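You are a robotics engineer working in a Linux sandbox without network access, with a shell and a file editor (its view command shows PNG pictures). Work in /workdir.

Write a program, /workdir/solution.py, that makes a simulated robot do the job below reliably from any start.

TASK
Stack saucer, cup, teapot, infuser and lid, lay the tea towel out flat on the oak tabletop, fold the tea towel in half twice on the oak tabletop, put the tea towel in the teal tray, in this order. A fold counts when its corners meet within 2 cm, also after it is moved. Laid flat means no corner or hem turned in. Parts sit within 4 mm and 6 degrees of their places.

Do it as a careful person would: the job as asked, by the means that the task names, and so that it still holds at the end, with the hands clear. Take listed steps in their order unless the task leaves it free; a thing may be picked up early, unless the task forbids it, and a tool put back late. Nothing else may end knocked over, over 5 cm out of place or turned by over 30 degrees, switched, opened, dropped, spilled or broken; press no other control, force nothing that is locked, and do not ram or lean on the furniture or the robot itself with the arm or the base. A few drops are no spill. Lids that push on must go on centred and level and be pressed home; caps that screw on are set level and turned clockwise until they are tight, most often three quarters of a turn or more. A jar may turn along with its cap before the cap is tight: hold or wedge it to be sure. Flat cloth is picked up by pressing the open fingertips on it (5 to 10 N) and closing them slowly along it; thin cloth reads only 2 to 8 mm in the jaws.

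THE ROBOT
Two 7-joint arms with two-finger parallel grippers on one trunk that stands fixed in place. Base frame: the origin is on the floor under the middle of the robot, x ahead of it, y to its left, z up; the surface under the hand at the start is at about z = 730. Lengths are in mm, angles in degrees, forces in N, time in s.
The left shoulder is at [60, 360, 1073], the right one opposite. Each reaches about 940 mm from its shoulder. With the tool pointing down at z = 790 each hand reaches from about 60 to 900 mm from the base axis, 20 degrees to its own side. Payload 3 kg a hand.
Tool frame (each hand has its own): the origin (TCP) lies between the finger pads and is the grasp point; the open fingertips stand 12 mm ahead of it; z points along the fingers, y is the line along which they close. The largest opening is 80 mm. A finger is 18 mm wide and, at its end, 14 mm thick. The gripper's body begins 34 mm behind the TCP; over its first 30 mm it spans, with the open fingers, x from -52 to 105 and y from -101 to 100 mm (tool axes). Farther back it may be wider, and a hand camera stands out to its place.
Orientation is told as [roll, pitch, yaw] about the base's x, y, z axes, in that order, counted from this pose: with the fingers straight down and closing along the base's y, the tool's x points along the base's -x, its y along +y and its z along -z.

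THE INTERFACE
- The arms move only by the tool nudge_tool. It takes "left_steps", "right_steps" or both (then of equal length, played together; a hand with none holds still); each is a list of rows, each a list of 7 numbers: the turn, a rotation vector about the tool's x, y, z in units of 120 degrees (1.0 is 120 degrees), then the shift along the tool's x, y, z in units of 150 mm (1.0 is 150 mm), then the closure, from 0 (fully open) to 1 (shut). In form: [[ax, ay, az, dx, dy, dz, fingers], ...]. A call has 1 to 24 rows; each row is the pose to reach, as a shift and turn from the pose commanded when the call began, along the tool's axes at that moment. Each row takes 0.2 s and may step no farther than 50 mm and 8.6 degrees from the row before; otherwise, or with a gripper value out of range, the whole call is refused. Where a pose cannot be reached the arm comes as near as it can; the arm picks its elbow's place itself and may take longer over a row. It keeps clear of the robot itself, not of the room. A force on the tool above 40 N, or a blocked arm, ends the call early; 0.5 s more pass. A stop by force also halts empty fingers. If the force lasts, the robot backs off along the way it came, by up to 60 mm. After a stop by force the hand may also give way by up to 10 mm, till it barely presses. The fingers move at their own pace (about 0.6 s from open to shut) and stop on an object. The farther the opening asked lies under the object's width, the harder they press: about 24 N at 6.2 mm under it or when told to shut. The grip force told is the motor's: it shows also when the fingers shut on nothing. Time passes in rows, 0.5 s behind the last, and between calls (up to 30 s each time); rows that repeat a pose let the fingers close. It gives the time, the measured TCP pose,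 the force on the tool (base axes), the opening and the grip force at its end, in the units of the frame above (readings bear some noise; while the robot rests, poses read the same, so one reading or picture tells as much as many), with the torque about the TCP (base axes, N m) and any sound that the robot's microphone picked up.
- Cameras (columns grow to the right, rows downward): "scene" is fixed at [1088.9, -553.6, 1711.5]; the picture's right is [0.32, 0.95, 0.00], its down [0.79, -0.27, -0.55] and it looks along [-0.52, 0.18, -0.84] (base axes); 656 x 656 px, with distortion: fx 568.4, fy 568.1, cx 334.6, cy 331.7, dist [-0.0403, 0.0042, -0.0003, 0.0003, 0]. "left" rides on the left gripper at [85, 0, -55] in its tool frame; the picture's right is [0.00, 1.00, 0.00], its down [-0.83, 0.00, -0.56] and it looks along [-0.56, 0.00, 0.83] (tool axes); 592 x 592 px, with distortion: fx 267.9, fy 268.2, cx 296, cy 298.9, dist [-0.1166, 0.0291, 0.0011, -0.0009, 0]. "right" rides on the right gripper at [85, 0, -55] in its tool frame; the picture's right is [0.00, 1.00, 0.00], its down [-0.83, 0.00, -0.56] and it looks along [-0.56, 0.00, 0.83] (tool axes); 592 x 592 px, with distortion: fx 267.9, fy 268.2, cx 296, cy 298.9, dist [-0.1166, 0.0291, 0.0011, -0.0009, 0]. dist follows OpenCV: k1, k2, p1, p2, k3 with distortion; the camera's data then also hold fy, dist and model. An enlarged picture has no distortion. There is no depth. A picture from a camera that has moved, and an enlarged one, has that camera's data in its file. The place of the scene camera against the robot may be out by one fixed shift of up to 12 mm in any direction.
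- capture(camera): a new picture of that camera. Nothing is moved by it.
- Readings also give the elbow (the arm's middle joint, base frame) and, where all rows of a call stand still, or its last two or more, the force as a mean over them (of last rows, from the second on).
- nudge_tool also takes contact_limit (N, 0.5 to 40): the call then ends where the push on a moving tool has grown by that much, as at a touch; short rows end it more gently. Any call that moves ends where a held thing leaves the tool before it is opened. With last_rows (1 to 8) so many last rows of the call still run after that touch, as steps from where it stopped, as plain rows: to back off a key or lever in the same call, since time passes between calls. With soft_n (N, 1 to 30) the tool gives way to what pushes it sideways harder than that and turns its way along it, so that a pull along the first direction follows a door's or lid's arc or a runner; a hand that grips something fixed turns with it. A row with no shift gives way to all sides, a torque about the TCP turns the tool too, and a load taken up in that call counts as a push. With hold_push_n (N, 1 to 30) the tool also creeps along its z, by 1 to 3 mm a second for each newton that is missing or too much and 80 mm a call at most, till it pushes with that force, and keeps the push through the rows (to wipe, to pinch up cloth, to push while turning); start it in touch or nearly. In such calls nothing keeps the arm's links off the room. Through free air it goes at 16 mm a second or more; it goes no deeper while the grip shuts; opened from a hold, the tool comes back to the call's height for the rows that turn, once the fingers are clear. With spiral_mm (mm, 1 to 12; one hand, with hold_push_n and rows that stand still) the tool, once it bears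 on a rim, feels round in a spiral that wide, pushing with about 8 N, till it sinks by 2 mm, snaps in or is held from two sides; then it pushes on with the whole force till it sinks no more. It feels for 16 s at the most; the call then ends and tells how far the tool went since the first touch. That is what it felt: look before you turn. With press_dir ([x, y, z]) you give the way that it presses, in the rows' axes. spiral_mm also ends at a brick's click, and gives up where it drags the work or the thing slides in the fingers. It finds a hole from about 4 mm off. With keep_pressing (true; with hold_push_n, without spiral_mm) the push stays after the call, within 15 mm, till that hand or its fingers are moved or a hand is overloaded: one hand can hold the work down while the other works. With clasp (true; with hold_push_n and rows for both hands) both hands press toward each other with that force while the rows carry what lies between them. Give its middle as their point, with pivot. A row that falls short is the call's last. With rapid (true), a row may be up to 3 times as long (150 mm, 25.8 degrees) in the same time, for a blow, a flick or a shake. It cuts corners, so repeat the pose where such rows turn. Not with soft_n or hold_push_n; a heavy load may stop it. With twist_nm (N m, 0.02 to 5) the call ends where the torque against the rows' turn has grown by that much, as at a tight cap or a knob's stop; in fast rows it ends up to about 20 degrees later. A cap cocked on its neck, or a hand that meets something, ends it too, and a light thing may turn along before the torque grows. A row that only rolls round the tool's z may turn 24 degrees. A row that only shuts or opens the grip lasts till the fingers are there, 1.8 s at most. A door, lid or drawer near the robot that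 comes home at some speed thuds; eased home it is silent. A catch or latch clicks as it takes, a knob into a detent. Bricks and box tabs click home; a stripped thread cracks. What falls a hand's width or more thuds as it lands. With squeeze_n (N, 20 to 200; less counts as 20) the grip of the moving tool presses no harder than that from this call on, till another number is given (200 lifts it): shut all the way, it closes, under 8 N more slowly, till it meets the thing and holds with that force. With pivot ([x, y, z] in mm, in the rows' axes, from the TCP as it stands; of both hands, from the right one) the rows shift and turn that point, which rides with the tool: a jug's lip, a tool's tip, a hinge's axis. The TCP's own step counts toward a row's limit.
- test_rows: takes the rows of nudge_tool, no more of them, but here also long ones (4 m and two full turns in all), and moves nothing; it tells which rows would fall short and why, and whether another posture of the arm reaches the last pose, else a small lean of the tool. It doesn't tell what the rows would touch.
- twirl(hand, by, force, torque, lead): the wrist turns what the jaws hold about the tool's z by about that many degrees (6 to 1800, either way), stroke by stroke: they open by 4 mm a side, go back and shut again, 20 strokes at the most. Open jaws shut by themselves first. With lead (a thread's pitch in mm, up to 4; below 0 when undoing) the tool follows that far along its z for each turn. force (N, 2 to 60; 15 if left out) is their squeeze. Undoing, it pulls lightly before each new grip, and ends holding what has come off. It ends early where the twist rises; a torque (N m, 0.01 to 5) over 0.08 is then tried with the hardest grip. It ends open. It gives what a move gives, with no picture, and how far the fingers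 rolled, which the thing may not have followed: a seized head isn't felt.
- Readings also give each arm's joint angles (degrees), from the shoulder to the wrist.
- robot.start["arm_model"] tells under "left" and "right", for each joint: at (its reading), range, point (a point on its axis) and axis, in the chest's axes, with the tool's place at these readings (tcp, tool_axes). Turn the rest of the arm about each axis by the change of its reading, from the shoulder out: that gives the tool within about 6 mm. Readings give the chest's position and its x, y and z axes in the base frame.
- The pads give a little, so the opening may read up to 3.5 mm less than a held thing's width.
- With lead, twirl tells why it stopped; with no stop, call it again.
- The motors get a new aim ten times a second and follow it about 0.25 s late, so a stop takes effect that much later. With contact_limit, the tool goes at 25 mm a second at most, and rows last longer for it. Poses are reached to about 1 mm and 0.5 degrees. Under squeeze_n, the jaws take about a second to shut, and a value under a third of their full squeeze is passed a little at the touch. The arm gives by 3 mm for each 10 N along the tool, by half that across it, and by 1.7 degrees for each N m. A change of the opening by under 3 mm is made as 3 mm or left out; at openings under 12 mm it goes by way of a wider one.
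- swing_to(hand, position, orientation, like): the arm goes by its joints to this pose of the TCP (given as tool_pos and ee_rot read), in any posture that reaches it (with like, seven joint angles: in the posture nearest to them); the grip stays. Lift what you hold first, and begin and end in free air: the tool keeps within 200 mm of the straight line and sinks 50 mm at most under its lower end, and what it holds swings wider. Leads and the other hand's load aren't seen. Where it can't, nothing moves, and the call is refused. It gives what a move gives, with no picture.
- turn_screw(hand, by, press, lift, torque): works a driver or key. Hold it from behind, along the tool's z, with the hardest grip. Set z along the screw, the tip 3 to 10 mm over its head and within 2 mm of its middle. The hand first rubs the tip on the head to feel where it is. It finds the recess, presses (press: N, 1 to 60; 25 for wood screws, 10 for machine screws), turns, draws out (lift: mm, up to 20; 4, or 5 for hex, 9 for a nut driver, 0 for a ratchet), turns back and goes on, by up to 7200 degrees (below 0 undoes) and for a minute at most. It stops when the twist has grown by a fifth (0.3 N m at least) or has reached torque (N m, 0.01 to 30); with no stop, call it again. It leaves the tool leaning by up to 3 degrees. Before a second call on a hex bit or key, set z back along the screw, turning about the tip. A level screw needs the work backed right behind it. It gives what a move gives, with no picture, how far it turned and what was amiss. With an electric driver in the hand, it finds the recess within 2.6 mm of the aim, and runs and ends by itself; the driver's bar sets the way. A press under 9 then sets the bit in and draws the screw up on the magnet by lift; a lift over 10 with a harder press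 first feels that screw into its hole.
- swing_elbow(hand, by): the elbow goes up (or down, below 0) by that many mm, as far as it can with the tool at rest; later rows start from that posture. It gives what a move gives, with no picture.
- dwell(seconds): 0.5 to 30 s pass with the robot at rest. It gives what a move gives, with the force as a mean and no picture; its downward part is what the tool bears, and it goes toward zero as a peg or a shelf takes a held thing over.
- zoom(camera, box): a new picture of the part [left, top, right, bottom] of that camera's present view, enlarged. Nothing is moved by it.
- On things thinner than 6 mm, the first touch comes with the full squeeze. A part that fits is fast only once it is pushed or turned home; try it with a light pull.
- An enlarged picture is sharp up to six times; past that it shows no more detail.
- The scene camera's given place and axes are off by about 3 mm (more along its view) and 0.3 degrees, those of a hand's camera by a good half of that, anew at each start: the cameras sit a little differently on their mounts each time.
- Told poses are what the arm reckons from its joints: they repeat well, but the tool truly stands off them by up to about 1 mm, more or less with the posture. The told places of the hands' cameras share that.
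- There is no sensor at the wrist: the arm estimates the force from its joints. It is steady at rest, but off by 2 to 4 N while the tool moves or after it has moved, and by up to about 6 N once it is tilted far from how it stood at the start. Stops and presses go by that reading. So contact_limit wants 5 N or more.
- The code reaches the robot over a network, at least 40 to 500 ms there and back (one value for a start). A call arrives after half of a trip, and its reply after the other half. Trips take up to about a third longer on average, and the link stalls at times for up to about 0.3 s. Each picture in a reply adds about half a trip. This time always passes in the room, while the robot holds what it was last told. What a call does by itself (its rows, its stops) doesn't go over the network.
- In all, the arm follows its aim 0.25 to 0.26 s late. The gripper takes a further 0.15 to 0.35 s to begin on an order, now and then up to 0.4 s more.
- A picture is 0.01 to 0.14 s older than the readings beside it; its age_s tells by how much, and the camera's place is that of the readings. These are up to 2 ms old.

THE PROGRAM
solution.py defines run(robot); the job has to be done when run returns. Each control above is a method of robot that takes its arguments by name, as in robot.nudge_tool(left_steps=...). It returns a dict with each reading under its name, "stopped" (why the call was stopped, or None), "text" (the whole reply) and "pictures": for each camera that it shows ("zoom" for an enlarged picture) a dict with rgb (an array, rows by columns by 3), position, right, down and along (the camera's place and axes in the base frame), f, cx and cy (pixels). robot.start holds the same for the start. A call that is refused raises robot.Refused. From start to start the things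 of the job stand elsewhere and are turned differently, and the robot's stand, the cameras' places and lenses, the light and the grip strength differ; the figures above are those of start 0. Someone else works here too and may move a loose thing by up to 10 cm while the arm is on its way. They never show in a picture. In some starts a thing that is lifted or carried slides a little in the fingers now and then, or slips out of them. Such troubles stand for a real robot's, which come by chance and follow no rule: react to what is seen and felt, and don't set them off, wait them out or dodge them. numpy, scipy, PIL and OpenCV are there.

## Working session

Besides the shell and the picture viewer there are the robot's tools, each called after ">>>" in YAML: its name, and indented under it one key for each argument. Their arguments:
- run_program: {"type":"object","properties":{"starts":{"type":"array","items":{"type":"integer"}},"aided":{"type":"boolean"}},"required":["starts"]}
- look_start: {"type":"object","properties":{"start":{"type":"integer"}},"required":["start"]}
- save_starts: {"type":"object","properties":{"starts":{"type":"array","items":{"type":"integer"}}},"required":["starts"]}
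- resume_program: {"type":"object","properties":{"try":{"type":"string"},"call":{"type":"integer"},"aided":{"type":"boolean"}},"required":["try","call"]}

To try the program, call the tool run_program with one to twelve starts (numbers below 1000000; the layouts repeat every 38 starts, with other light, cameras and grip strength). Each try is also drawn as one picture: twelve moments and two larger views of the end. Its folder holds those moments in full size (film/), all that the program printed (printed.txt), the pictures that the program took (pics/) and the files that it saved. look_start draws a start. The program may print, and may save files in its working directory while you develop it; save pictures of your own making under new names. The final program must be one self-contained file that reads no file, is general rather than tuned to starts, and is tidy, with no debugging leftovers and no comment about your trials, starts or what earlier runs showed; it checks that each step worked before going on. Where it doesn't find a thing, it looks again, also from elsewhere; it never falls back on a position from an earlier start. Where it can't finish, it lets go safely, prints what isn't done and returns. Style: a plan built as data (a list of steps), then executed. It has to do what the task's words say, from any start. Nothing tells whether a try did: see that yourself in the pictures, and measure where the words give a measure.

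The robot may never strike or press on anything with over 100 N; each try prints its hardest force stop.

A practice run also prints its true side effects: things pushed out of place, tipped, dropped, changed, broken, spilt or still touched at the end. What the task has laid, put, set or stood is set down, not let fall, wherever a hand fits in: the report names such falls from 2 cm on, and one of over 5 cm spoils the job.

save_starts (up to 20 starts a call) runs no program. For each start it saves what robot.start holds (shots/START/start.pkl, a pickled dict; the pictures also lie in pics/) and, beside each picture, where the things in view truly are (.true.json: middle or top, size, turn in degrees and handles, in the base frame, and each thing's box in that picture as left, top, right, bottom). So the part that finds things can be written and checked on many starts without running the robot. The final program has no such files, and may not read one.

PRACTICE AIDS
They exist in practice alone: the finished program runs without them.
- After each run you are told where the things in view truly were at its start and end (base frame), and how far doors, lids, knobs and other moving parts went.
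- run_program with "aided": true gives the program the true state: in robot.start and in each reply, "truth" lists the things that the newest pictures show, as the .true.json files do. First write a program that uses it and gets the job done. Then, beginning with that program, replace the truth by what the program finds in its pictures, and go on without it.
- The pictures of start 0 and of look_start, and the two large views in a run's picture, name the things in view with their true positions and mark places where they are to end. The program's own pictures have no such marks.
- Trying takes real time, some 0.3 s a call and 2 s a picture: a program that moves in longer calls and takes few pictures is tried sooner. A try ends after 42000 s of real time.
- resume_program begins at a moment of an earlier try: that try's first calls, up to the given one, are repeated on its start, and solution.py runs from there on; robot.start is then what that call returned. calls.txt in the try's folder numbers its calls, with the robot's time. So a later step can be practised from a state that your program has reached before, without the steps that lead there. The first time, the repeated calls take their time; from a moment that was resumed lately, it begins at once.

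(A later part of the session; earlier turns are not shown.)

>>> run_program:
  starts: [0,1,2,10,15,26,29,32]
  aided: true

```text
start 0: the program ran to its end; ended at 137 s after 58 calls; force stops 0; side effects: none; picture: runs/034_start0/film.png
truly, at the start (base frame, mm): blue-rimmed saucer middle [385.0, -170.0, 741.0], turned -90.0 degrees; wide teacup middle [520.0, -170.0, 759.0], turned 90.0 degrees; little teapot middle [608.0, -93.0, 770.0], turned -90.0 degrees; tea infuser middle [455.0, -47.0, 758.0], turned -90.0 degrees; teapot lid middle [368.0, -47.0, 748.0], turned -90.0 degrees; tea towel middle [549.0, -422.0, 750.0], its own corners [[488.0, -400.0, 737.0], [448.0, -464.0, 731.0], [528.0, -448.0, 758.0], [670.0, -305.0, 731.0]], 26% lying open; oak tabletop top [561.0, -400.0, 730.0], turned -90.0 degrees; basket top [493.0, -701.0, 734.0], turned -92.0 degrees; wooden tea tray middle [490.0, -122.0, 737.0], turned -90.0 degrees; pepper mill middle [950.0, 110.0, 960.0], turned 0.0 degrees; coffee mill middle [990.0, -130.0, 982.0], turned 0.0 degrees; coffee mill drawer middle [990.0, -157.0, 944.0], slid to -0.0 (shut 0.0, open 70.0); teal tray middle [493.0, -701.0, 747.0], turned -92.0 degrees; coffee mill crank middle [1048.0, -130.0, 1088.0], turned to -0.0 degrees (shut 0.0, open 360.0)
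truly, at the end (base frame, mm): blue-rimmed saucer middle [385.0, -170.0, 741.0], turned -90.0 degrees; wide teacup middle [370.0, -170.0, 764.0], turned -176.0 degrees; little teapot middle [608.0, -93.0, 770.0], turned -90.0 degrees; tea infuser middle [455.0, -47.0, 758.0], turned -90.0 degrees; teapot lid middle [368.0, -47.0, 748.0], turned -90.0 degrees; tea towel middle [549.0, -422.0, 750.0], its own corners [[488.0, -400.0, 737.0], [448.0, -464.0, 731.0], [528.0, -448.0, 758.0], [670.0, -305.0, 731.0]], 26% lying open; oak tabletop top [561.0, -400.0, 730.0], turned -90.0 degrees; basket top [493.0, -701.0, 734.0], turned -92.0 degrees; teal tray middle [493.0, -701.0, 747.0], turned -92.0 degrees
truly, parts that move: coffee mill drawer slides from 0 (shut) to 70 (open) mm: -0 at the start, -0 to -0 on the way, -0 at the end; coffee mill crank turns from 0 (shut) to 360 (open) degrees: -0 at the start, -0 to -0 on the way, -0 at the end

start 1: the program ran to its end; ended at 136 s after 60 calls; force stops 0; side effects: none; picture: runs/034_start1/film.png
truly, at the start (base frame, mm): blue-rimmed saucer middle [531.0, 170.0, 741.0], turned -88.0 degrees; wide teacup middle [665.0, 174.0, 759.0], turned 92.0 degrees; little teapot middle [751.0, 253.0, 770.0], turned -88.0 degrees; tea infuser middle [597.0, 295.0, 758.0], turned -88.0 degrees; teapot lid middle [510.0, 292.0, 748.0], turned -88.0 degrees; tea towel middle [680.0, -69.0, 749.0], its own corners [[616.0, -49.0, 731.0], [600.0, -128.0, 740.0], [612.0, -90.0, 790.0], [763.0, 44.0, 731.0]], 27% lying open; oak tabletop top [711.0, -50.0, 730.0], turned -90.0 degrees; basket top [643.0, -353.0, 734.0], turned -91.0 degrees; wooden tea tray middle [634.0, 221.0, 737.0],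 turned -88.0 degrees; teal tray middle [643.0, -353.0, 747.0], turned -91.0 degrees
truly, at the end (base frame, mm): blue-rimmed saucer middle [530.0, 170.0, 741.0], turned -88.0 degrees; wide teacup middle [544.0, 172.0, 764.0], turned 1.0 degrees; little teapot middle [751.0, 253.0, 770.0], turned -88.0 degrees; tea infuser middle [597.0, 295.0, 758.0], turned -88.0 degrees; teapot lid middle [510.0, 292.0, 748.0], turned -88.0 degrees; tea towel middle [680.0, -69.0, 749.0], its own corners [[616.0, -49.0, 731.0], [600.0, -128.0, 740.0], [612.0, -90.0, 790.0], [763.0, 44.0, 731.0]], 27% lying open; oak tabletop top [711.0, -50.0, 730.0], turned -90.0 degrees; basket top [643.0, -353.0, 734.0], turned -91.0 degrees
truly, parts that move: coffee mill drawer slides from 0 (shut) to 70 (open) mm: -0 at the start, -0 to -0 on the way, -0 at the end

start 2: the program ran to its end; ended at 93 s after 16 calls; force stops 0; side effects: none; picture: runs/034_start2/film.png
truly, at the start (base frame, mm): blue-rimmed saucer middle [357.0, 117.0, 741.0], turned -45.0 degrees; wide teacup middle [452.0, 212.0, 759.0], turned 135.0 degrees; little teapot middle [461.0, 328.0, 770.0], turned -45.0 degrees; tea infuser middle [320.0, 253.0, 758.0], turned -45.0 degrees; teapot lid middle [258.0, 192.0, 748.0], turned -45.0 degrees; tea towel middle [583.0, 57.0, 748.0], its own corners [[528.0, 14.0, 734.0], [580.0, -61.0, 749.0], [606.0, 34.0, 790.0], [547.0, 201.0, 731.0]], 24% lying open; oak tabletop top [644.0, 78.0, 730.0], turned -45.0 degrees; basket top [783.0, -198.0, 734.0], turned -43.0 degrees; coffee mill drawer middle [776.0, 554.0, 944.0], slid to -0.0 (shut 0.0, open 70.0); coffee mill middle [757.0, 573.0, 982.0], turned 45.0 degrees; wooden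 tea tray middle [397.0, 225.0, 737.0], turned -45.0 degrees; sponge middle [919.0, 594.0, 916.0], turned -145.0 degrees
truly, at the end (base frame, mm): blue-rimmed saucer middle [357.0, 117.0, 741.0], turned -45.0 degrees; wide teacup middle [452.0, 212.0, 759.0], turned 135.0 degrees; little teapot middle [461.0, 328.0, 770.0], turned -45.0 degrees; tea infuser middle [320.0, 253.0, 758.0], turned -45.0 degrees; teapot lid middle [258.0, 192.0, 748.0], turned -45.0 degrees; tea towel middle [583.0, 57.0, 748.0], its own corners [[528.0, 14.0, 734.0], [580.0, -61.0, 749.0], [606.0, 34.0, 790.0], [547.0, 201.0, 731.0]], 24% lying open; oak tabletop top [644.0, 78.0, 730.0], turned -45.0 degrees; basket top [783.0, -198.0, 734.0], turned -43.0 degrees
truly, parts that move: coffee mill drawer slides from 0 (shut) to 70 (open) mm: -0 at the start, -0 to -0 on the way, -0 at the end

start 10: the program ran to its end; ended at 82 s after 15 calls; force stops 0; side effects: none; picture: runs/034_start10/film.png
truly, at the start (base frame, mm): blue-rimmed saucer middle [357.0, 187.0, 741.0], turned -45.0 degrees; wide teacup middle [453.0, 283.0, 759.0], turned 135.0 degrees; little teapot middle [461.0, 399.0, 770.0], turned -45.0 degrees; tea infuser middle [320.0, 324.0, 758.0], turned -45.0 degrees; teapot lid middle [258.0, 262.0, 748.0], turned -45.0 degrees; tea towel middle [641.0, 135.0, 752.0], its own corners [[585.0, 94.0, 731.0], [625.0, 25.0, 737.0], [662.0, 91.0, 767.0], [613.0, 272.0, 731.0]], 21% lying open; oak tabletop top [644.0, 149.0, 730.0], turned -45.0 degrees; basket top [824.0, -87.0, 734.0], turned -44.0 degrees; wooden tea tray middle [397.0, 296.0, 737.0], turned -45.0 degrees; coffee mill middle [757.0, 643.0, 982.0], turned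 45.0 degrees; coffee mill drawer middle [776.0, 624.0, 944.0], slid to -0.0 (shut 0.0, open 70.0)
truly, at the end (base frame, mm): blue-rimmed saucer middle [357.0, 187.0, 741.0], turned -45.0 degrees; wide teacup middle [453.0, 283.0, 759.0], turned 135.0 degrees; little teapot middle [461.0, 399.0, 770.0], turned -45.0 degrees; tea infuser middle [320.0, 324.0, 758.0], turned -45.0 degrees; teapot lid middle [258.0, 262.0, 748.0], turned -45.0 degrees; tea towel middle [641.0, 135.0, 752.0], its own corners [[585.0, 94.0, 731.0], [625.0, 25.0, 737.0], [662.0, 91.0, 767.0], [613.0, 272.0, 731.0]], 21% lying open; oak tabletop top [644.0, 149.0, 730.0], turned -45.0 degrees; basket top [824.0, -87.0, 734.0], turned -44.0 degrees
truly, parts that move: coffee mill drawer slides from 0 (shut) to 70 (open) mm: -0 at the start, -0 to -0 on the way, -0 at the end

start 15: the program ran to its end; ended at 77 s after 14 calls; force stops 0; side effects: none; picture: runs/034_start15/film.png
truly, at the start (base frame, mm): blue-rimmed saucer middle [414.0, 166.0, 741.0], turned -92.0 degrees; wide teacup middle [549.0, 160.0, 759.0], turned 88.0 degrees; little teapot middle [740.0, 212.0, 769.0], turned 54.0 degrees; tea infuser middle [489.0, 286.0, 758.0], turned -92.0 degrees; teapot lid middle [402.0, 289.0, 748.0], turned -92.0 degrees; tea towel middle [527.0, -35.0, 750.0], its own corners [[473.0, -10.0, 731.0], [429.0, -97.0, 744.0], [514.0, -85.0, 774.0], [612.0, 63.0, 731.0]], 26% lying open; oak tabletop top [611.0, -50.0, 730.0], turned -90.0 degrees; basket top [533.0, -353.0, 734.0], turned -93.0 degrees; teal tray middle [533.0, -353.0, 747.0], turned -93.0 degrees; wooden tea tray middle [521.0, 209.0, 737.0], turned -92.0 degrees; cover board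 middle [790.0, -288.0, 607.0], turned -90.0 degrees
truly, at the end (base frame, mm): blue-rimmed saucer middle [414.0, 166.0, 741.0], turned -92.0 degrees; wide teacup middle [549.0, 160.0, 759.0], turned 88.0 degrees; little teapot middle [740.0, 212.0, 769.0], turned 54.0 degrees; tea infuser middle [489.0, 286.0, 758.0], turned -92.0 degrees; teapot lid middle [402.0, 289.0, 748.0], turned -92.0 degrees; tea towel middle [527.0, -35.0, 750.0], its own corners [[473.0, -10.0, 731.0], [429.0, -97.0, 744.0], [514.0, -85.0, 774.0], [612.0, 63.0, 731.0]], 26% lying open; oak tabletop top [611.0, -50.0, 730.0], turned -90.0 degrees; basket top [533.0, -353.0, 734.0], turned -93.0 degrees
truly, parts that move: coffee mill drawer slides from 0 (shut) to 70 (open) mm: -0 at the start, -0 to -0 on the way, -0 at the end

start 26: the program ran to its end; ended at 165 s after 65 calls; force stops 0; side effects: none; picture: runs/034_start26/film.png
truly, at the start (base frame, mm): blue-rimmed saucer middle [332.0, 182.0, 741.0], turned -91.0 degrees; wide teacup middle [467.0, 179.0, 759.0], turned 89.0 degrees; little teapot middle [556.0, 253.0, 770.0], turned -91.0 degrees; tea infuser middle [405.0, 304.0, 758.0], turned -91.0 degrees; teapot lid middle [318.0, 306.0, 748.0], turned -91.0 degrees; tea towel middle [415.0, -70.0, 750.0], its own corners [[339.0, -57.0, 732.0], [306.0, -119.0, 733.0], [409.0, -115.0, 754.0], [488.0, 39.0, 731.0]], 23% lying open; oak tabletop top [511.0, -50.0, 730.0], turned -90.0 degrees; basket top [436.0, -351.0, 734.0], turned -90.0 degrees; teal tray middle [436.0, -351.0, 747.0], turned -90.0 degrees; wooden tea tray middle [438.0, 228.0, 737.0], turned -91.0 degrees; cover board middle [690.0, -288.0, 607.0], turned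 -90.0 degrees; coffee mill middle [940.0, 220.0, 982.0], turned 0.0 degrees; coffee mill drawer middle [940.0, 193.0, 944.0], slid to -0.0 (shut 0.0, open 70.0); pepper mill middle [900.0, 460.0, 960.0], turned 0.0 degrees
truly, at the end (base frame, mm): blue-rimmed saucer middle [332.0, 182.0, 741.0], turned -91.0 degrees; wide teacup middle [346.0, 180.0, 764.0], turned -2.0 degrees; little teapot middle [556.0, 253.0, 770.0], turned -91.0 degrees; tea infuser middle [405.0, 304.0, 758.0], turned -91.0 degrees; teapot lid middle [318.0, 306.0, 748.0], turned -91.0 degrees; tea towel middle [415.0, -70.0, 750.0], its own corners [[339.0, -57.0, 732.0], [306.0, -119.0, 733.0], [409.0, -115.0, 754.0], [488.0, 39.0, 731.0]], 23% lying open; oak tabletop top [511.0, -50.0, 730.0], turned -90.0 degrees; basket top [436.0, -351.0, 734.0], turned -90.0 degrees
truly, parts that move: coffee mill drawer slides from 0 (shut) to 70 (open) mm: -0 at the start, -0 to -0 on the way, -0 at the end; coffee mill crank turns from 0 (shut) to 360 (open) degrees: -0 at the start, -0 to -0 on the way, -0 at the end

start 29: the program ran to its end; ended at 167 s after 96 calls; force stops 0; side effects: none; picture: runs/034_start29/film.png
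truly, at the start (base frame, mm): blue-rimmed saucer middle [370.0, 108.0, 741.0], turned -42.0 degrees; wide teacup middle [461.0, 207.0, 759.0], turned 138.0 degrees; little teapot middle [538.0, 390.0, 769.0], turned -74.0 degrees; tea infuser middle [326.0, 242.0, 758.0], turned -42.0 degrees; teapot lid middle [267.0, 178.0, 748.0], turned -42.0 degrees; tea towel middle [587.0, 12.0, 751.0], its own corners [[545.0, -43.0, 731.0], [611.0, -103.0, 740.0], [591.0, -24.0, 791.0], [517.0, 128.0, 731.0]], 26% lying open; oak tabletop top [644.0, 78.0, 730.0], turned -45.0 degrees; basket top [803.0, -178.0, 734.0], turned -50.0 degrees; teal tray middle [803.0, -178.0, 747.0], turned -50.0 degrees; coffee mill drawer middle [776.0, 554.0, 944.0], slid to -0.0 (shut 0.0, open 70.0); coffee mill middle [757.0, 573.0, 982.0], turned 45.0 degrees; wooden tea tray middle [405.0, 217.0, 737.0], turned -42.0 degrees; coffee mill crank middle [797.0, 614.0, 1088.0], turned to -0.0 degrees (shut 0.0, open 360.0); pepper mill middle [559.0, 714.0, 960.0], turned 45.0 degrees; pepper mill crank middle [583.0, 739.0, 1044.0], turned to 0.0 degrees (shut 0.0, open 360.0)
truly, at the end (base frame, mm): blue-rimmed saucer middle [370.0, 108.0, 741.0], turned -42.0 degrees; wide teacup middle [380.0, 117.0, 764.0], turned 43.0 degrees; little teapot middle [369.0, 107.0, 817.0], turned 44.0 degrees; tea infuser middle [368.0, 109.0, 837.0], turned -44.0 degrees; teapot lid middle [368.0, 110.0, 869.0], turned -43.0 degrees; tea towel middle [587.0, 12.0, 751.0], its own corners [[545.0, -43.0, 731.0], [611.0, -103.0, 740.0], [591.0, -24.0, 791.0], [517.0, 128.0, 731.0]], 26% lying open; oak tabletop top [644.0, 78.0, 730.0], turned -45.0 degrees; basket top [803.0, -178.0, 734.0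], turned -50.0 degrees; pepper mill middle [559.0, 714.0, 960.0], turned 45.0 degrees; pepper mill crank middle [583.0, 739.0, 1044.0], turned to 0.0 degrees (shut 0.0, open 360.0)
truly, parts that move: coffee mill drawer slides from 0 (shut) to 70 (open) mm: -0 at the start, -0 to -0 on the way, -0 at the end; coffee mill crank turns from 0 (shut) to 360 (open) degrees: -0 at the start, -0 to -0 on the way, -0 at the end; pepper mill crank turns from 0 (shut) to 360 (open) degrees: 0 at the start, 0 to 0 on the way, 0 at the end

start 32: the program ran to its end; ended at 124 s after 56 calls; force stops 0; side effects: none; picture: runs/034_start32/film.png
truly, at the start (base frame, mm): blue-rimmed saucer middle [324.0, -133.0, 741.0], turned -86.0 degrees; wide teacup middle [459.0, -124.0, 759.0], turned 94.0 degrees; little teapot middle [544.0, 5.0, 771.0], turned 4.0 degrees; tea infuser middle [385.0, -6.0, 758.0], turned -86.0 degrees; teapot lid middle [299.0, -12.0, 748.0], turned -86.0 degrees; tea towel middle [474.0, -356.0, 747.0], its own corners [[418.0, -343.0, 735.0], [388.0, -444.0, 738.0], [404.0, -369.0, 766.0], [535.0, -228.0, 731.0]], 30% lying open; oak tabletop top [511.0, -350.0, 730.0], turned -90.0 degrees; basket top [416.0, -652.0, 734.0], turned -86.0 degrees; wooden tea tray middle [426.0, -78.0, 737.0], turned -86.0 degrees; teal tray middle [416.0, -652.0, 747.0], turned -86.0 degrees
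truly, at the end (base frame, mm): blue-rimmed saucer middle [325.0, -126.0, 741.0], turned -86.0 degrees; wide teacup middle [312.0, -126.0, 765.0], turned -178.0 degrees; little teapot middle [544.0, 5.0, 771.0], turned 4.0 degrees; tea infuser middle [385.0, -6.0, 758.0], turned -86.0 degrees; teapot lid middle [299.0, -12.0, 748.0], turned -86.0 degrees; tea towel middle [474.0, -356.0, 747.0], its own corners [[418.0, -343.0, 735.0], [388.0, -444.0, 738.0], [404.0, -369.0, 766.0], [535.0, -228.0, 731.0]], 30% lying open; oak tabletop top [511.0, -350.0, 730.0], turned -90.0 degrees; basket top [416.0, -652.0, 734.0], turned -86.0 degrees; teal tray middle [416.0, -652.0, 747.0], turned -86.0 degrees
truly, parts that move: coffee mill drawer slides from 0 (shut) to 70 (open) mm: -0 at the start, -0 to -0 on the way, -0 at the end; coffee mill crank turns from 0 (shut) to 360 (open) degrees: -0 at the start, -0 to -0 on the way, -0 at the end
```

```bash
cd /workdir; for d in runs/034*; do echo $d; grep -E 'FAILED|seated|shift|plan |Trace' $d/log.txt | uniq | cut -c6-120; done
```

```text
runs/034_start0
plan cup[true [520.0, -184.0, 759.0] y90 t0] (30.26 right 2.00 1.00 10.00 88.09)
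shift right [0.6, -2.3, -0.0]
plan cup[true [520.0, -184.0, 759.0] y90 t0] (20.88 right 182.00 -1.00 -10.00 -91.91)
plan cup[true [520.0, -184.0, 759.0] y90 t0] (28.75 right 90.00 -1.00 10.00 90.09)
seated cup[true [384.0, -169.0, 764.0] y-176 t0] [0.4, 0.8, -0.6] 5.34
FAILED the cup does not sit on the saucer
plan cup[true [384.0, -169.0, 764.0] y-176 t0] (8.59 right 184.00 -1.00 0.00 -3.91)
FAILED the saucer was not found
plan cup[true [384.0, -169.0, 764.0] y-176 t0] (10.00 right 184.00 -1.00 0.00 -3.91)
FAILED the saucer was not found
runs/034_start1
plan cup[true [665.5, 160.0, 759.0] y92 t0] (29.40 left 2.00 1.00 10.00 -91.93)
shift left [3.4, -0.6, 0.0]
plan cup[true [665.5, 160.0, 759.0] y92 t0] (19.39 left 182.00 -1.00 -10.00 88.07)
plan cup[true [665.5, 160.0, 759.0] y92 t0] (25.39 left -88.00 1.00 -10.00 -91.93)
seated cup[true [530.0, 171.8, 764.0] y1 t0] [1.5, 2.0, -0.4] 4.94
FAILED the cup does not sit on the saucer
plan cup[true [530.0, 171.8, 764.0] y1 t0] (3.40 left -90.00 1.00 0.00 0.07)
FAILED the saucer was not found
plan cup[true [530.0, 171.8, 764.0] y1 t0] (2.56 left -90.00 1.00 0.00 0.07)
FAILED the saucer was not found
runs/034_start10
FAILED a tray or one of the tea things was not found
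runs/034_start15
FAILED a tray or one of the tea things was not found
runs/034_start2
FAILED a tray or one of the tea things was not found
runs/034_start26
plan cup[true [466.8, 165.0, 759.0] y89 t0] (14.07 right 26.00 1.00 0.00 -26.07)
shift right [1.6, 0.5, -0.0]
plan cup[true [466.8, 165.0, 759.0] y89 t0] (9.23 right 206.00 -1.00 0.00 -26.07)
plan cup[true [466.8, 165.0, 759.0] y89 t0] (32.06 right 180.00 -1.00 -20.00 -90.07)
seated cup[true [332.0, 180.5, 764.0] y-2 t0] [-0.0, -2.0, -1.1] 2.73
FAILED the cup does not sit on the saucer
plan cup[true [332.0, 180.5, 764.0] y-2 t0] (5.81 right -182.00 1.00 0.00 1.93)
FAILED the saucer was not found
plan cup[true [332.0, 180.5, 764.0] y-2 t0] (3.93 right -182.00 1.00 0.00 1.93)
FAILED the saucer was not found
runs/034_start29
plan cup[true [471.4, 197.6, 759.0] y138 t0] (15.91 left 48.00 1.00 0.00 -92.87)
shift left [-2.0, 0.2, 0.0]
plan cup[true [471.4, 197.6, 759.0] y138 t0] (6.89 left 228.00 -1.00 0.00 -92.87)
plan cup[true [471.4, 197.6, 759.0] y138 t0] (4.98 left 228.00 -1.00 0.00 -92.87)
seated cup[true [371.8, 106.5, 766.0] y43 t4] [0.7, -0.8, -0.4] 0.54
plan teapot[true [538.0, 390.0, 769.0] y-74 t4] (7.91 left 195.00 1.00 0.00 114.00)
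plan teapot[true [538.0, 390.0, 769.0] y-74 t4] (8.06 left 195.00 1.00 0.00 118.00)
seated teapot[true [370.0, 107.0, 817.0] y44 t0] [-0.9, 1.2, 4.3] 0.07
plan infuser[true [326.0, 242.0, 758.0] y-42 t0] (33.86 right 60.00 1.00 0.00 0.00)
shift right [-0.5, -0.6, 0.0]
plan infuser[true [326.0, 242.0, 758.0] y-42 t0] (24.91 right 150.00 1.00 0.00 0.00)
plan infuser[true [326.0, 242.0, 758.0] y-42 t0] (20.24 right 150.00 1.00 0.00 0.00)
seated infuser[true [370.0, 108.0, 837.0] y-43 t0] [-0.3, 1.7, -3.2] 0.47
plan lid[true [267.0, 178.0, 748.0] y-42 t0] (13.64 right 345.00 1.00 0.00 0.00)
plan lid[true [267.0, 178.0, 748.0] y-42 t0] (8.09 right 345.00 1.00 0.00 0.00)
seated lid[true [368.0, 110.0, 869.0] y-43 t0] [1.8, -0.1, -1.7] 1.54
runs/034_start32
plan cup[true [460.0, -138.0, 759.0] y94 t0] (15.09 right 4.00 1.00 0.00 85.71)
shift right [-2.2, 2.0, -0.0]
plan cup[true [460.0, -138.0, 759.0] y94 t0] (6.77 right 94.00 1.00 0.00 85.71)
plan cup[true [460.0, -138.0, 759.0] y94 t0] (3.58 right 94.00 1.00 0.00 85.71)
seated cup[true [326.0, -125.5, 765.0] y-178 t4] [3.6, 7.4, 1.5] 3.02
FAILED the cup does not sit on the saucer
plan cup[true [326.0, -125.5, 765.0] y-178 t4] (4.94 right 180.00 1.00 0.00 -0.29)
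FAILED the saucer was not found
plan cup[true [326.0, -125.5, 765.0] y-178 t4] (6.42 right 180.00 1.00 0.00 -0.29)
FAILED the saucer was not found
```

```bash
cd /workdir && ls dev && wc -l dev/*.py && cat dev/b.sh
```

```text
b.sh
core.py
dbg.py
e1.py
e10.py
e11.py
e12.py
e13.py
e14.py
e2.py
e3.py
e4.py
e5.py
e6.py
e7.py
e8.py
e9.py
ex.py
job.py
k.txt
ld.py
lib0.py
m1.py
mont.py
p1.py
p10.py
p11.py
p2.py
p3.py
p4.py
p5.py
p6.py
p7.py
p8.py
p9.py
show.py
sight.py
stack.py
summ.py
summ2.py
tea.py
tv.py
  303 dev/core.py
   59 dev/dbg.py
   12 dev/e1.py
   22 dev/e10.py
   19 dev/e11.py
   18 dev/e12.py
   11 dev/e13.py
   34 dev/e14.py
   48 dev/e2.py
   42 dev/e3.py
   20 dev/e4.py
   10 dev/e5.py
   13 dev/e6.py
   16 dev/e7.py
   19 dev/e8.py
   26 dev/e9.py
   53 dev/ex.py
  123 dev/job.py
   34 dev/ld.py
   60 dev/lib0.py
   11 dev/m1.py
   10 dev/mont.py
   30 dev/p1.py
    9 dev/p10.py
   10 dev/p11.py
   23 dev/p2.py
   25 dev/p3.py
   10 dev/p4.py
    9 dev/p5.py
   18 dev/p6.py
   18 dev/p7.py
    9 dev/p8.py
   16 dev/p9.py
   11 dev/show.py
  116 dev/sight.py
  200 dev/stack.py
   22 dev/summ.py
   17 dev/summ2.py
  179 dev/tea.py
   18 dev/tv.py
 1703 total
#!/bin/bash
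cd /workdir/dev; cat core.py sight.py tea.py job.py stack.py $(ls cloth.py towel.py 2>/dev/null) dbg.py $1.py > ../solution.py; python -c "import ast;ast.parse(open('../solution.py').read())"
```

```bash
cd /workdir && cat dev/core.py
```

```text
import time
from dataclasses import dataclass
from functools import cached_property
from itertools import product

import cv2
import numpy as np
from scipy import ndimage, optimize
from scipy.spatial.transform import Rotation

HANDS = ("left", "right")
TABLE_Z = 730.0
UP = np.array([0.0, 0.0, 1.0])
TOOL_DOWN = np.diag([-1.0, 1.0, -1.0])
SHOULDER = {"left": np.array([60.0, 360.0, 1073.0]), "right": np.array([60.0, -360.0, 1073.0])}
CAMERA_AT = np.array([85.0, 0.0, -55.0])
CAMERA_AXES = np.array([[0.0, 1.0, 0.0], [-0.8281, 0.0, -0.5606], [-0.5606, 0.0, 0.8281]])
TIP = 12.0
OPEN = 80.0
HAND_BODY = np.array([(x, y, z) for x in (-35, 35) for y in (-101, -50, 0, 50, 101) for z in (-34, -100)]
                     + [(x, y, z) for x in (-52, 70, 105) for y in (-22, 22) for z in (-34, -85)]
                     + [(55 * np.cos(a), 55 * np.sin(a), z) for a in np.arange(8) * np.pi / 4 for z in (-140, -210)])
IMPOSSIBLE = 1e4


# ---------------------------------------------------------------- geometry

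def unit(v):
    v = np.asarray(v, float)
    return v / max(np.linalg.norm(v), 1e-9)


def norm(v):
    return float(np.linalg.norm(v))


def wrap(angle, period=360.0):
    return (angle + period / 2) % period - period / 2


def heading(v):
    return float(np.degrees(np.arctan2(v[1], v[0])))


def bearing(angle):
    return np.array([np.cos(np.radians(angle)), np.sin(np.radians(angle)), 0.0])


def ramp(x, low, high):
    return np.clip((x - low) / (high - low), 0.0, 1.0)


def at_height(p, z):
    return np.array([p[0], p[1], z], float)


def turn(axis, angle):
    x, y, z = unit(axis)
    cross = np.array([[0.0, -z, y], [z, 0.0, -x], [-y, x, 0.0]])
    return np.eye(3) + np.sin(np.radians(angle)) * cross + (1 - np.cos(np.radians(angle))) * cross @ cross


def tipped(axis):
    """The shortest turn that takes the vertical to this axis."""
    return turn((-axis[1], axis[0], 0.0), np.degrees(np.arccos(np.clip(axis[2], -1, 1))))


def angle_between(a, b):
    return float(np.degrees(Rotation.from_matrix(a.T @ b).magnitude()))


def tool_axes(yaw, lean=0.0, toward=None):
    """Fingers down at this yaw, then leant so that they point toward the given heading."""
    toward = yaw if toward is None else toward
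    return turn(bearing(toward - 90), lean) @ turn(UP, yaw) @ TOOL_DOWN


def yaw_of(axes):
    """The yaw that tool_axes was given for these axes."""
    return heading(tipped(-axes[:, 2]).T @ axes[:, 1]) - 90.0


def other(hand):
    return "left" if hand == "right" else "right"


def azimuth(hand, p):
    return heading(np.asarray(p)[:2] - SHOULDER[hand][:2])


def wrist_roll(hand, p, yaw):
    """How far the last joint stands from the middle of its range at this yaw (it ends at 164)."""
    return wrap(yaw - azimuth(hand, p) - (45.0 if hand == "right" else -45.0))


def wrist_distance(hand, p, axes):
    """Distance from the shoulder to the wrist centre when the tool stands at this pose."""
    z = axes[:, 2]
    x, y = unit(p[:2] - SHOULDER[hand][:2])
    side = unit((-x * z[2], -y * z[2], x * z[0] + y * z[1]))
    return norm(p - 207.0 * z - 88.0 * side - SHOULDER[hand])


def within_reach(hand, p, axes, margin=0.0):
    return 228.0 + margin <= wrist_distance(hand, np.asarray(p, float), axes) <= 712.0 - margin


def strain(hand, p, axes):
    """A cost that grows as a pose nears the limits of the arm and is huge beyond them."""
    distance = wrist_distance(hand, p, axes)
    spare = (min(distance - 228.0, 712.0 - distance) / 40.0, (160.0 - abs(wrist_roll(hand, p, yaw_of(axes)))) / 30.0)
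    return sum(max(0.0, 1.0 - x) ** 2 * 30.0 + (x < 0) * IMPOSSIBLE for x in spare)


def leant_for_reach(hand, p, yaw, most=70.0):
    """The most upright tool at this yaw that reaches p, leant along the arm as needed."""
    toward = azimuth(hand, p)
    leans = sorted(np.arange(-30.0, most + 1, 2.5), key=abs)
    poses = [tool_axes(yaw, lean, toward) for lean in leans]
    for axes in poses:
        if within_reach(hand, p, axes, 10.0):
            return axes
    return min(poses, key=lambda axes: abs(wrist_distance(hand, np.asarray(p, float), axes) - 470.0))


def hand_points(p, axes, gap):
    """Points on the outside of the fingers, the gripper, its camera and the wrist."""
    fingers = [(x, side * (gap / 2 + y), z) for x in (-9, 9) for side in (-1, 1)
               for y, z in ((0, TIP), (14, TIP), (22, -15))]
    return p + np.vstack([fingers, HAND_BODY]) @ axes.T


# ---------------------------------------------------------------- cameras

class View:
    """A picture with its camera model. A hand's camera is given the opening of its fingers."""

    def __init__(self, picture, gap=None, shift=0.0):
        self.rgb = np.asarray(picture["rgb"])
        self.origin = np.asarray(picture["position"], float) + shift
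        self.axes = np.array([picture["right"], picture["down"], picture["along"]], float)
        self.focal = np.array([picture["f"], picture.get("fy") or picture["f"]], float)
        self.centre = np.array([picture["cx"], picture["cy"]], float)
        dist = picture.get("dist")
        self.dist = np.zeros(5) if dist is None else np.asarray(dist, float)
        self.gap = gap

    @cached_property
    def tones(self):
        """Redness, yellowness and brightness, all logarithmic so that shade changes only the last."""
        r, g, b = np.moveaxis(np.log(cv2.GaussianBlur(self.rgb.astype(np.float32), (0, 0), 0.7) + 4.0), -1, 0)
        return np.stack([r - g, g - b, (r + g + b) / 3], -1)

    def distort(self, xy):
        k1, k2, p1, p2, k3 = self.dist
        x, y = xy[..., 0], xy[..., 1]
        r2 = np.minimum(x * x + y * y, 6.0)
        k = 1 + r2 * (k1 + r2 * (k2 + r2 * k3))
        return np.stack([x * k + 2 * p1 * x * y + p2 * (r2 + 2 * x * x),
                         y * k + p1 * (r2 + 2 * y * y) + 2 * p2 * x * y], -1)

    def slopes(self, points):
        local = (np.asarray(points, float) - self.origin) @ self.axes.T
        return local[..., :2] / np.maximum(local[..., 2:], 1e-3)

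    def project(self, points):
        return self.distort(self.slopes(points)) * self.focal + self.centre

    def sample(self, image, points):
        """The image's values at these points, and which of them lie in the picture clear of the hand."""
        xy = self.slopes(points)
        pixels = self.distort(xy) * self.focal + self.centre
        seen = np.all((pixels >= 1) & (pixels <= np.array(self.rgb.shape[1::-1]) - 2), -1)
        if self.gap is not None:
            across, down = np.abs(xy[..., 0]), xy[..., 1]
            beside = across * (100.0 - 45.0 * np.clip(down - 0.3, 0, 1)) - self.gap / 2
            seen &= (down < 0.2) | ((down < 0.72) & ((beside < -3.0) | (beside > 22.0 + 45.0 * (down - 0.2))))
        flat = np.clip(pixels, -9, 9999).reshape(-1, 2).astype(np.float32)
        padded = np.resize(flat, (len(flat) // 1024 + 1, 1024, 2))
        values = cv2.remap(image, padded, None, cv2.INTER_LINEAR, borderMode=cv2.BORDER_REPLICATE)
        return values.reshape(-1, *image.shape[2:])[:len(flat)].reshape(seen.shape + image.shape[2:]), seen


# ---------------------------------------------------------------- motion

class Rig:
    """The robot, driven by absolute poses in the base frame."""

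    def __init__(self, robot):
        self.robot = robot
        self.reading = robot.start
        self.aim = {hand: self.pose(hand) for hand in HANDS}
        self.gap = {hand: self.width(hand) if self.width(hand) > 10 else 0.0 for hand in HANDS}
        self.camera_shift = {}

    def call(self, control, **arguments):
        reply = getattr(self.robot, control)(**arguments)
        if "left_tool_pos" in reply:
            self.reading = reply
        return reply

    def pose(self, hand):
        rotation = Rotation.from_euler("xyz", self.reading[hand + "_ee_rot"], degrees=True)
        return np.array(self.reading[hand + "_tool_pos"], float), rotation.as_matrix() @ TOOL_DOWN

    def width(self, hand):
        return float(self.reading[hand + "_width"])

    def force(self, hand):
        return np.array(self.reading.get(hand + "_mean force", self.reading[hand + "_wrist_force"]), float)

    def view(self, camera, picture):
        if camera not in HANDS:
            return View(picture)
        return View(picture, self.width(camera), self.pose(camera)[1] @ self.camera_shift.get(camera, np.zeros(3)))

    def capture(self, camera):
        return self.view(camera, self.call("capture", camera=camera)["pictures"][camera])

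    def zoom(self, hand, point, radius):
        """An enlarged picture of the hand's camera that shows so many mm round a point."""
        p, axes = self.pose(hand)
        lens = View(self.robot.start["pictures"][hand])
        local = CAMERA_AXES @ (axes.T @ (point - p) - CAMERA_AT)
        half = float(np.clip(lens.focal[0] * radius * norm(local) / local[2] ** 2, 50, 290))
        middle = np.clip(lens.distort(local[:2] / local[2]) * lens.focal + lens.centre, half, lens.rgb.shape[0] - half)
        box = [int(x) for x in (*(middle - half), *(middle + half))]
        return self.view(hand, self.call("zoom", camera=hand, box=box)["pictures"]["zoom"])

    def samples(self, legs, step, swing):
        """Cuts legs ({hand: (position, axes, gap)}, None = as before) into rows that the arms may take."""
        hands = [hand for hand in HANDS if any(hand in leg for leg in legs)]
        now = {hand: (*self.aim[hand], self.gap[hand]) for hand in hands}
        rows = []
        for leg in legs:
            goal = {}
            for hand in hands:
                wanted = tuple(leg.get(hand, ())) + (None,) * 3
                goal[hand] = tuple(old if new is None else new for old, new in zip(now[hand], wanted))
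            count = leg.get("rows", 1)
            for hand in hands:
                count = max(count, norm(goal[hand][0] - now[hand][0]) / leg.get("step", step),
                            angle_between(now[hand][1], goal[hand][1]) / swing)
            count = int(np.ceil(count - 0.01))
            for share in np.arange(1, count + 1) / max(count, 1):
                row = {}
                for hand in hands:
                    (p, axes, gap), (q, goal_axes, goal_gap) = now[hand], goal[hand]
                    spin = Rotation.from_matrix(axes.T @ goal_axes).as_rotvec()
                    row[hand] = (p + (q - p) * share, axes @ Rotation.from_rotvec(spin * share).as_matrix(),
                                 gap + (goal_gap - gap) * share)
                rows.append(row)
            now = goal
        return rows

    def steps(self, hand, rows):
        origin, base = self.aim[hand]
        return [[float(v) for v in (*np.degrees(Rotation.from_matrix(base.T @ axes).as_rotvec()) / 120.0,
                                    *base.T @ (p - origin) / 150.0, np.clip(round(1 - gap / OPEN, 6), 0, 1))]
                for p, axes, gap in (row[hand] for row in rows)]

    def play(self, legs, step=48.0, swing=8.4, **options):
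        """Runs the legs. Tells whether the hands got to their end."""
        rows = self.samples(legs, step, swing)
        while rows:
            part, rows = rows[:21], rows[21:]
            reply = self.call("nudge_tool", **{hand + "_steps": self.steps(hand, part) for hand in part[0]}, **options)
            arrived = not reply["stopped"]
            for hand, (p, axes, gap) in part[-1].items():
                true_p, true_axes = self.pose(hand)
                near = norm(true_p - p) < 15.0 and angle_between(true_axes, axes) < 4.0
                exact = near and not reply["stopped"] and "hold_push_n" not in options
                self.aim[hand] = (p, axes) if exact else (true_p, true_axes)
                self.gap[hand] = gap
                arrived = arrived and near
            if not arrived:
                return False
        return True

    def settle(self, *hands):
        """Lets the hands come to rest and counts further steps from where they truly are."""
        self.play([{hand: () for hand in hands}])
        for hand in hands:
            self.aim[hand] = self.pose(hand)

    def route(self, hand, start, goal, gap=None, parts=4):
        """Poses from start to goal that keep off the shoulder and turn the wrist the way its joint allows."""
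        ends = [(norm(p[:2] - SHOULDER[hand][:2]), azimuth(hand, p), p[2], wrist_roll(hand, p, yaw_of(axes)),
                 *axes[:, 2]) for p, axes in (start, goal)]
        poses = []
        for radius, angle, z, roll, *pointing in np.linspace(*np.array(ends), parts + 1)[1:-1]:
            p = at_height(SHOULDER[hand] + bearing(angle) * radius, z)
            yaw = roll - wrist_roll(hand, p, 0.0)
            axes = tipped(-unit(pointing)) @ tool_axes(yaw)
            poses.append((p, axes if within_reach(hand, p, axes) else leant_for_reach(hand, p, yaw), gap))
        return poses + [(*goal, gap)]

    def together(self, left, right, **options):
        """Plays two equally long lists of poses side by side."""
        return self.play([{"left": a, "right": b} for a, b in zip(left, right)], **options)

    def move(self, hand, *poses, **options):
        return self.play([{hand: pose} for pose in poses], **options)
```

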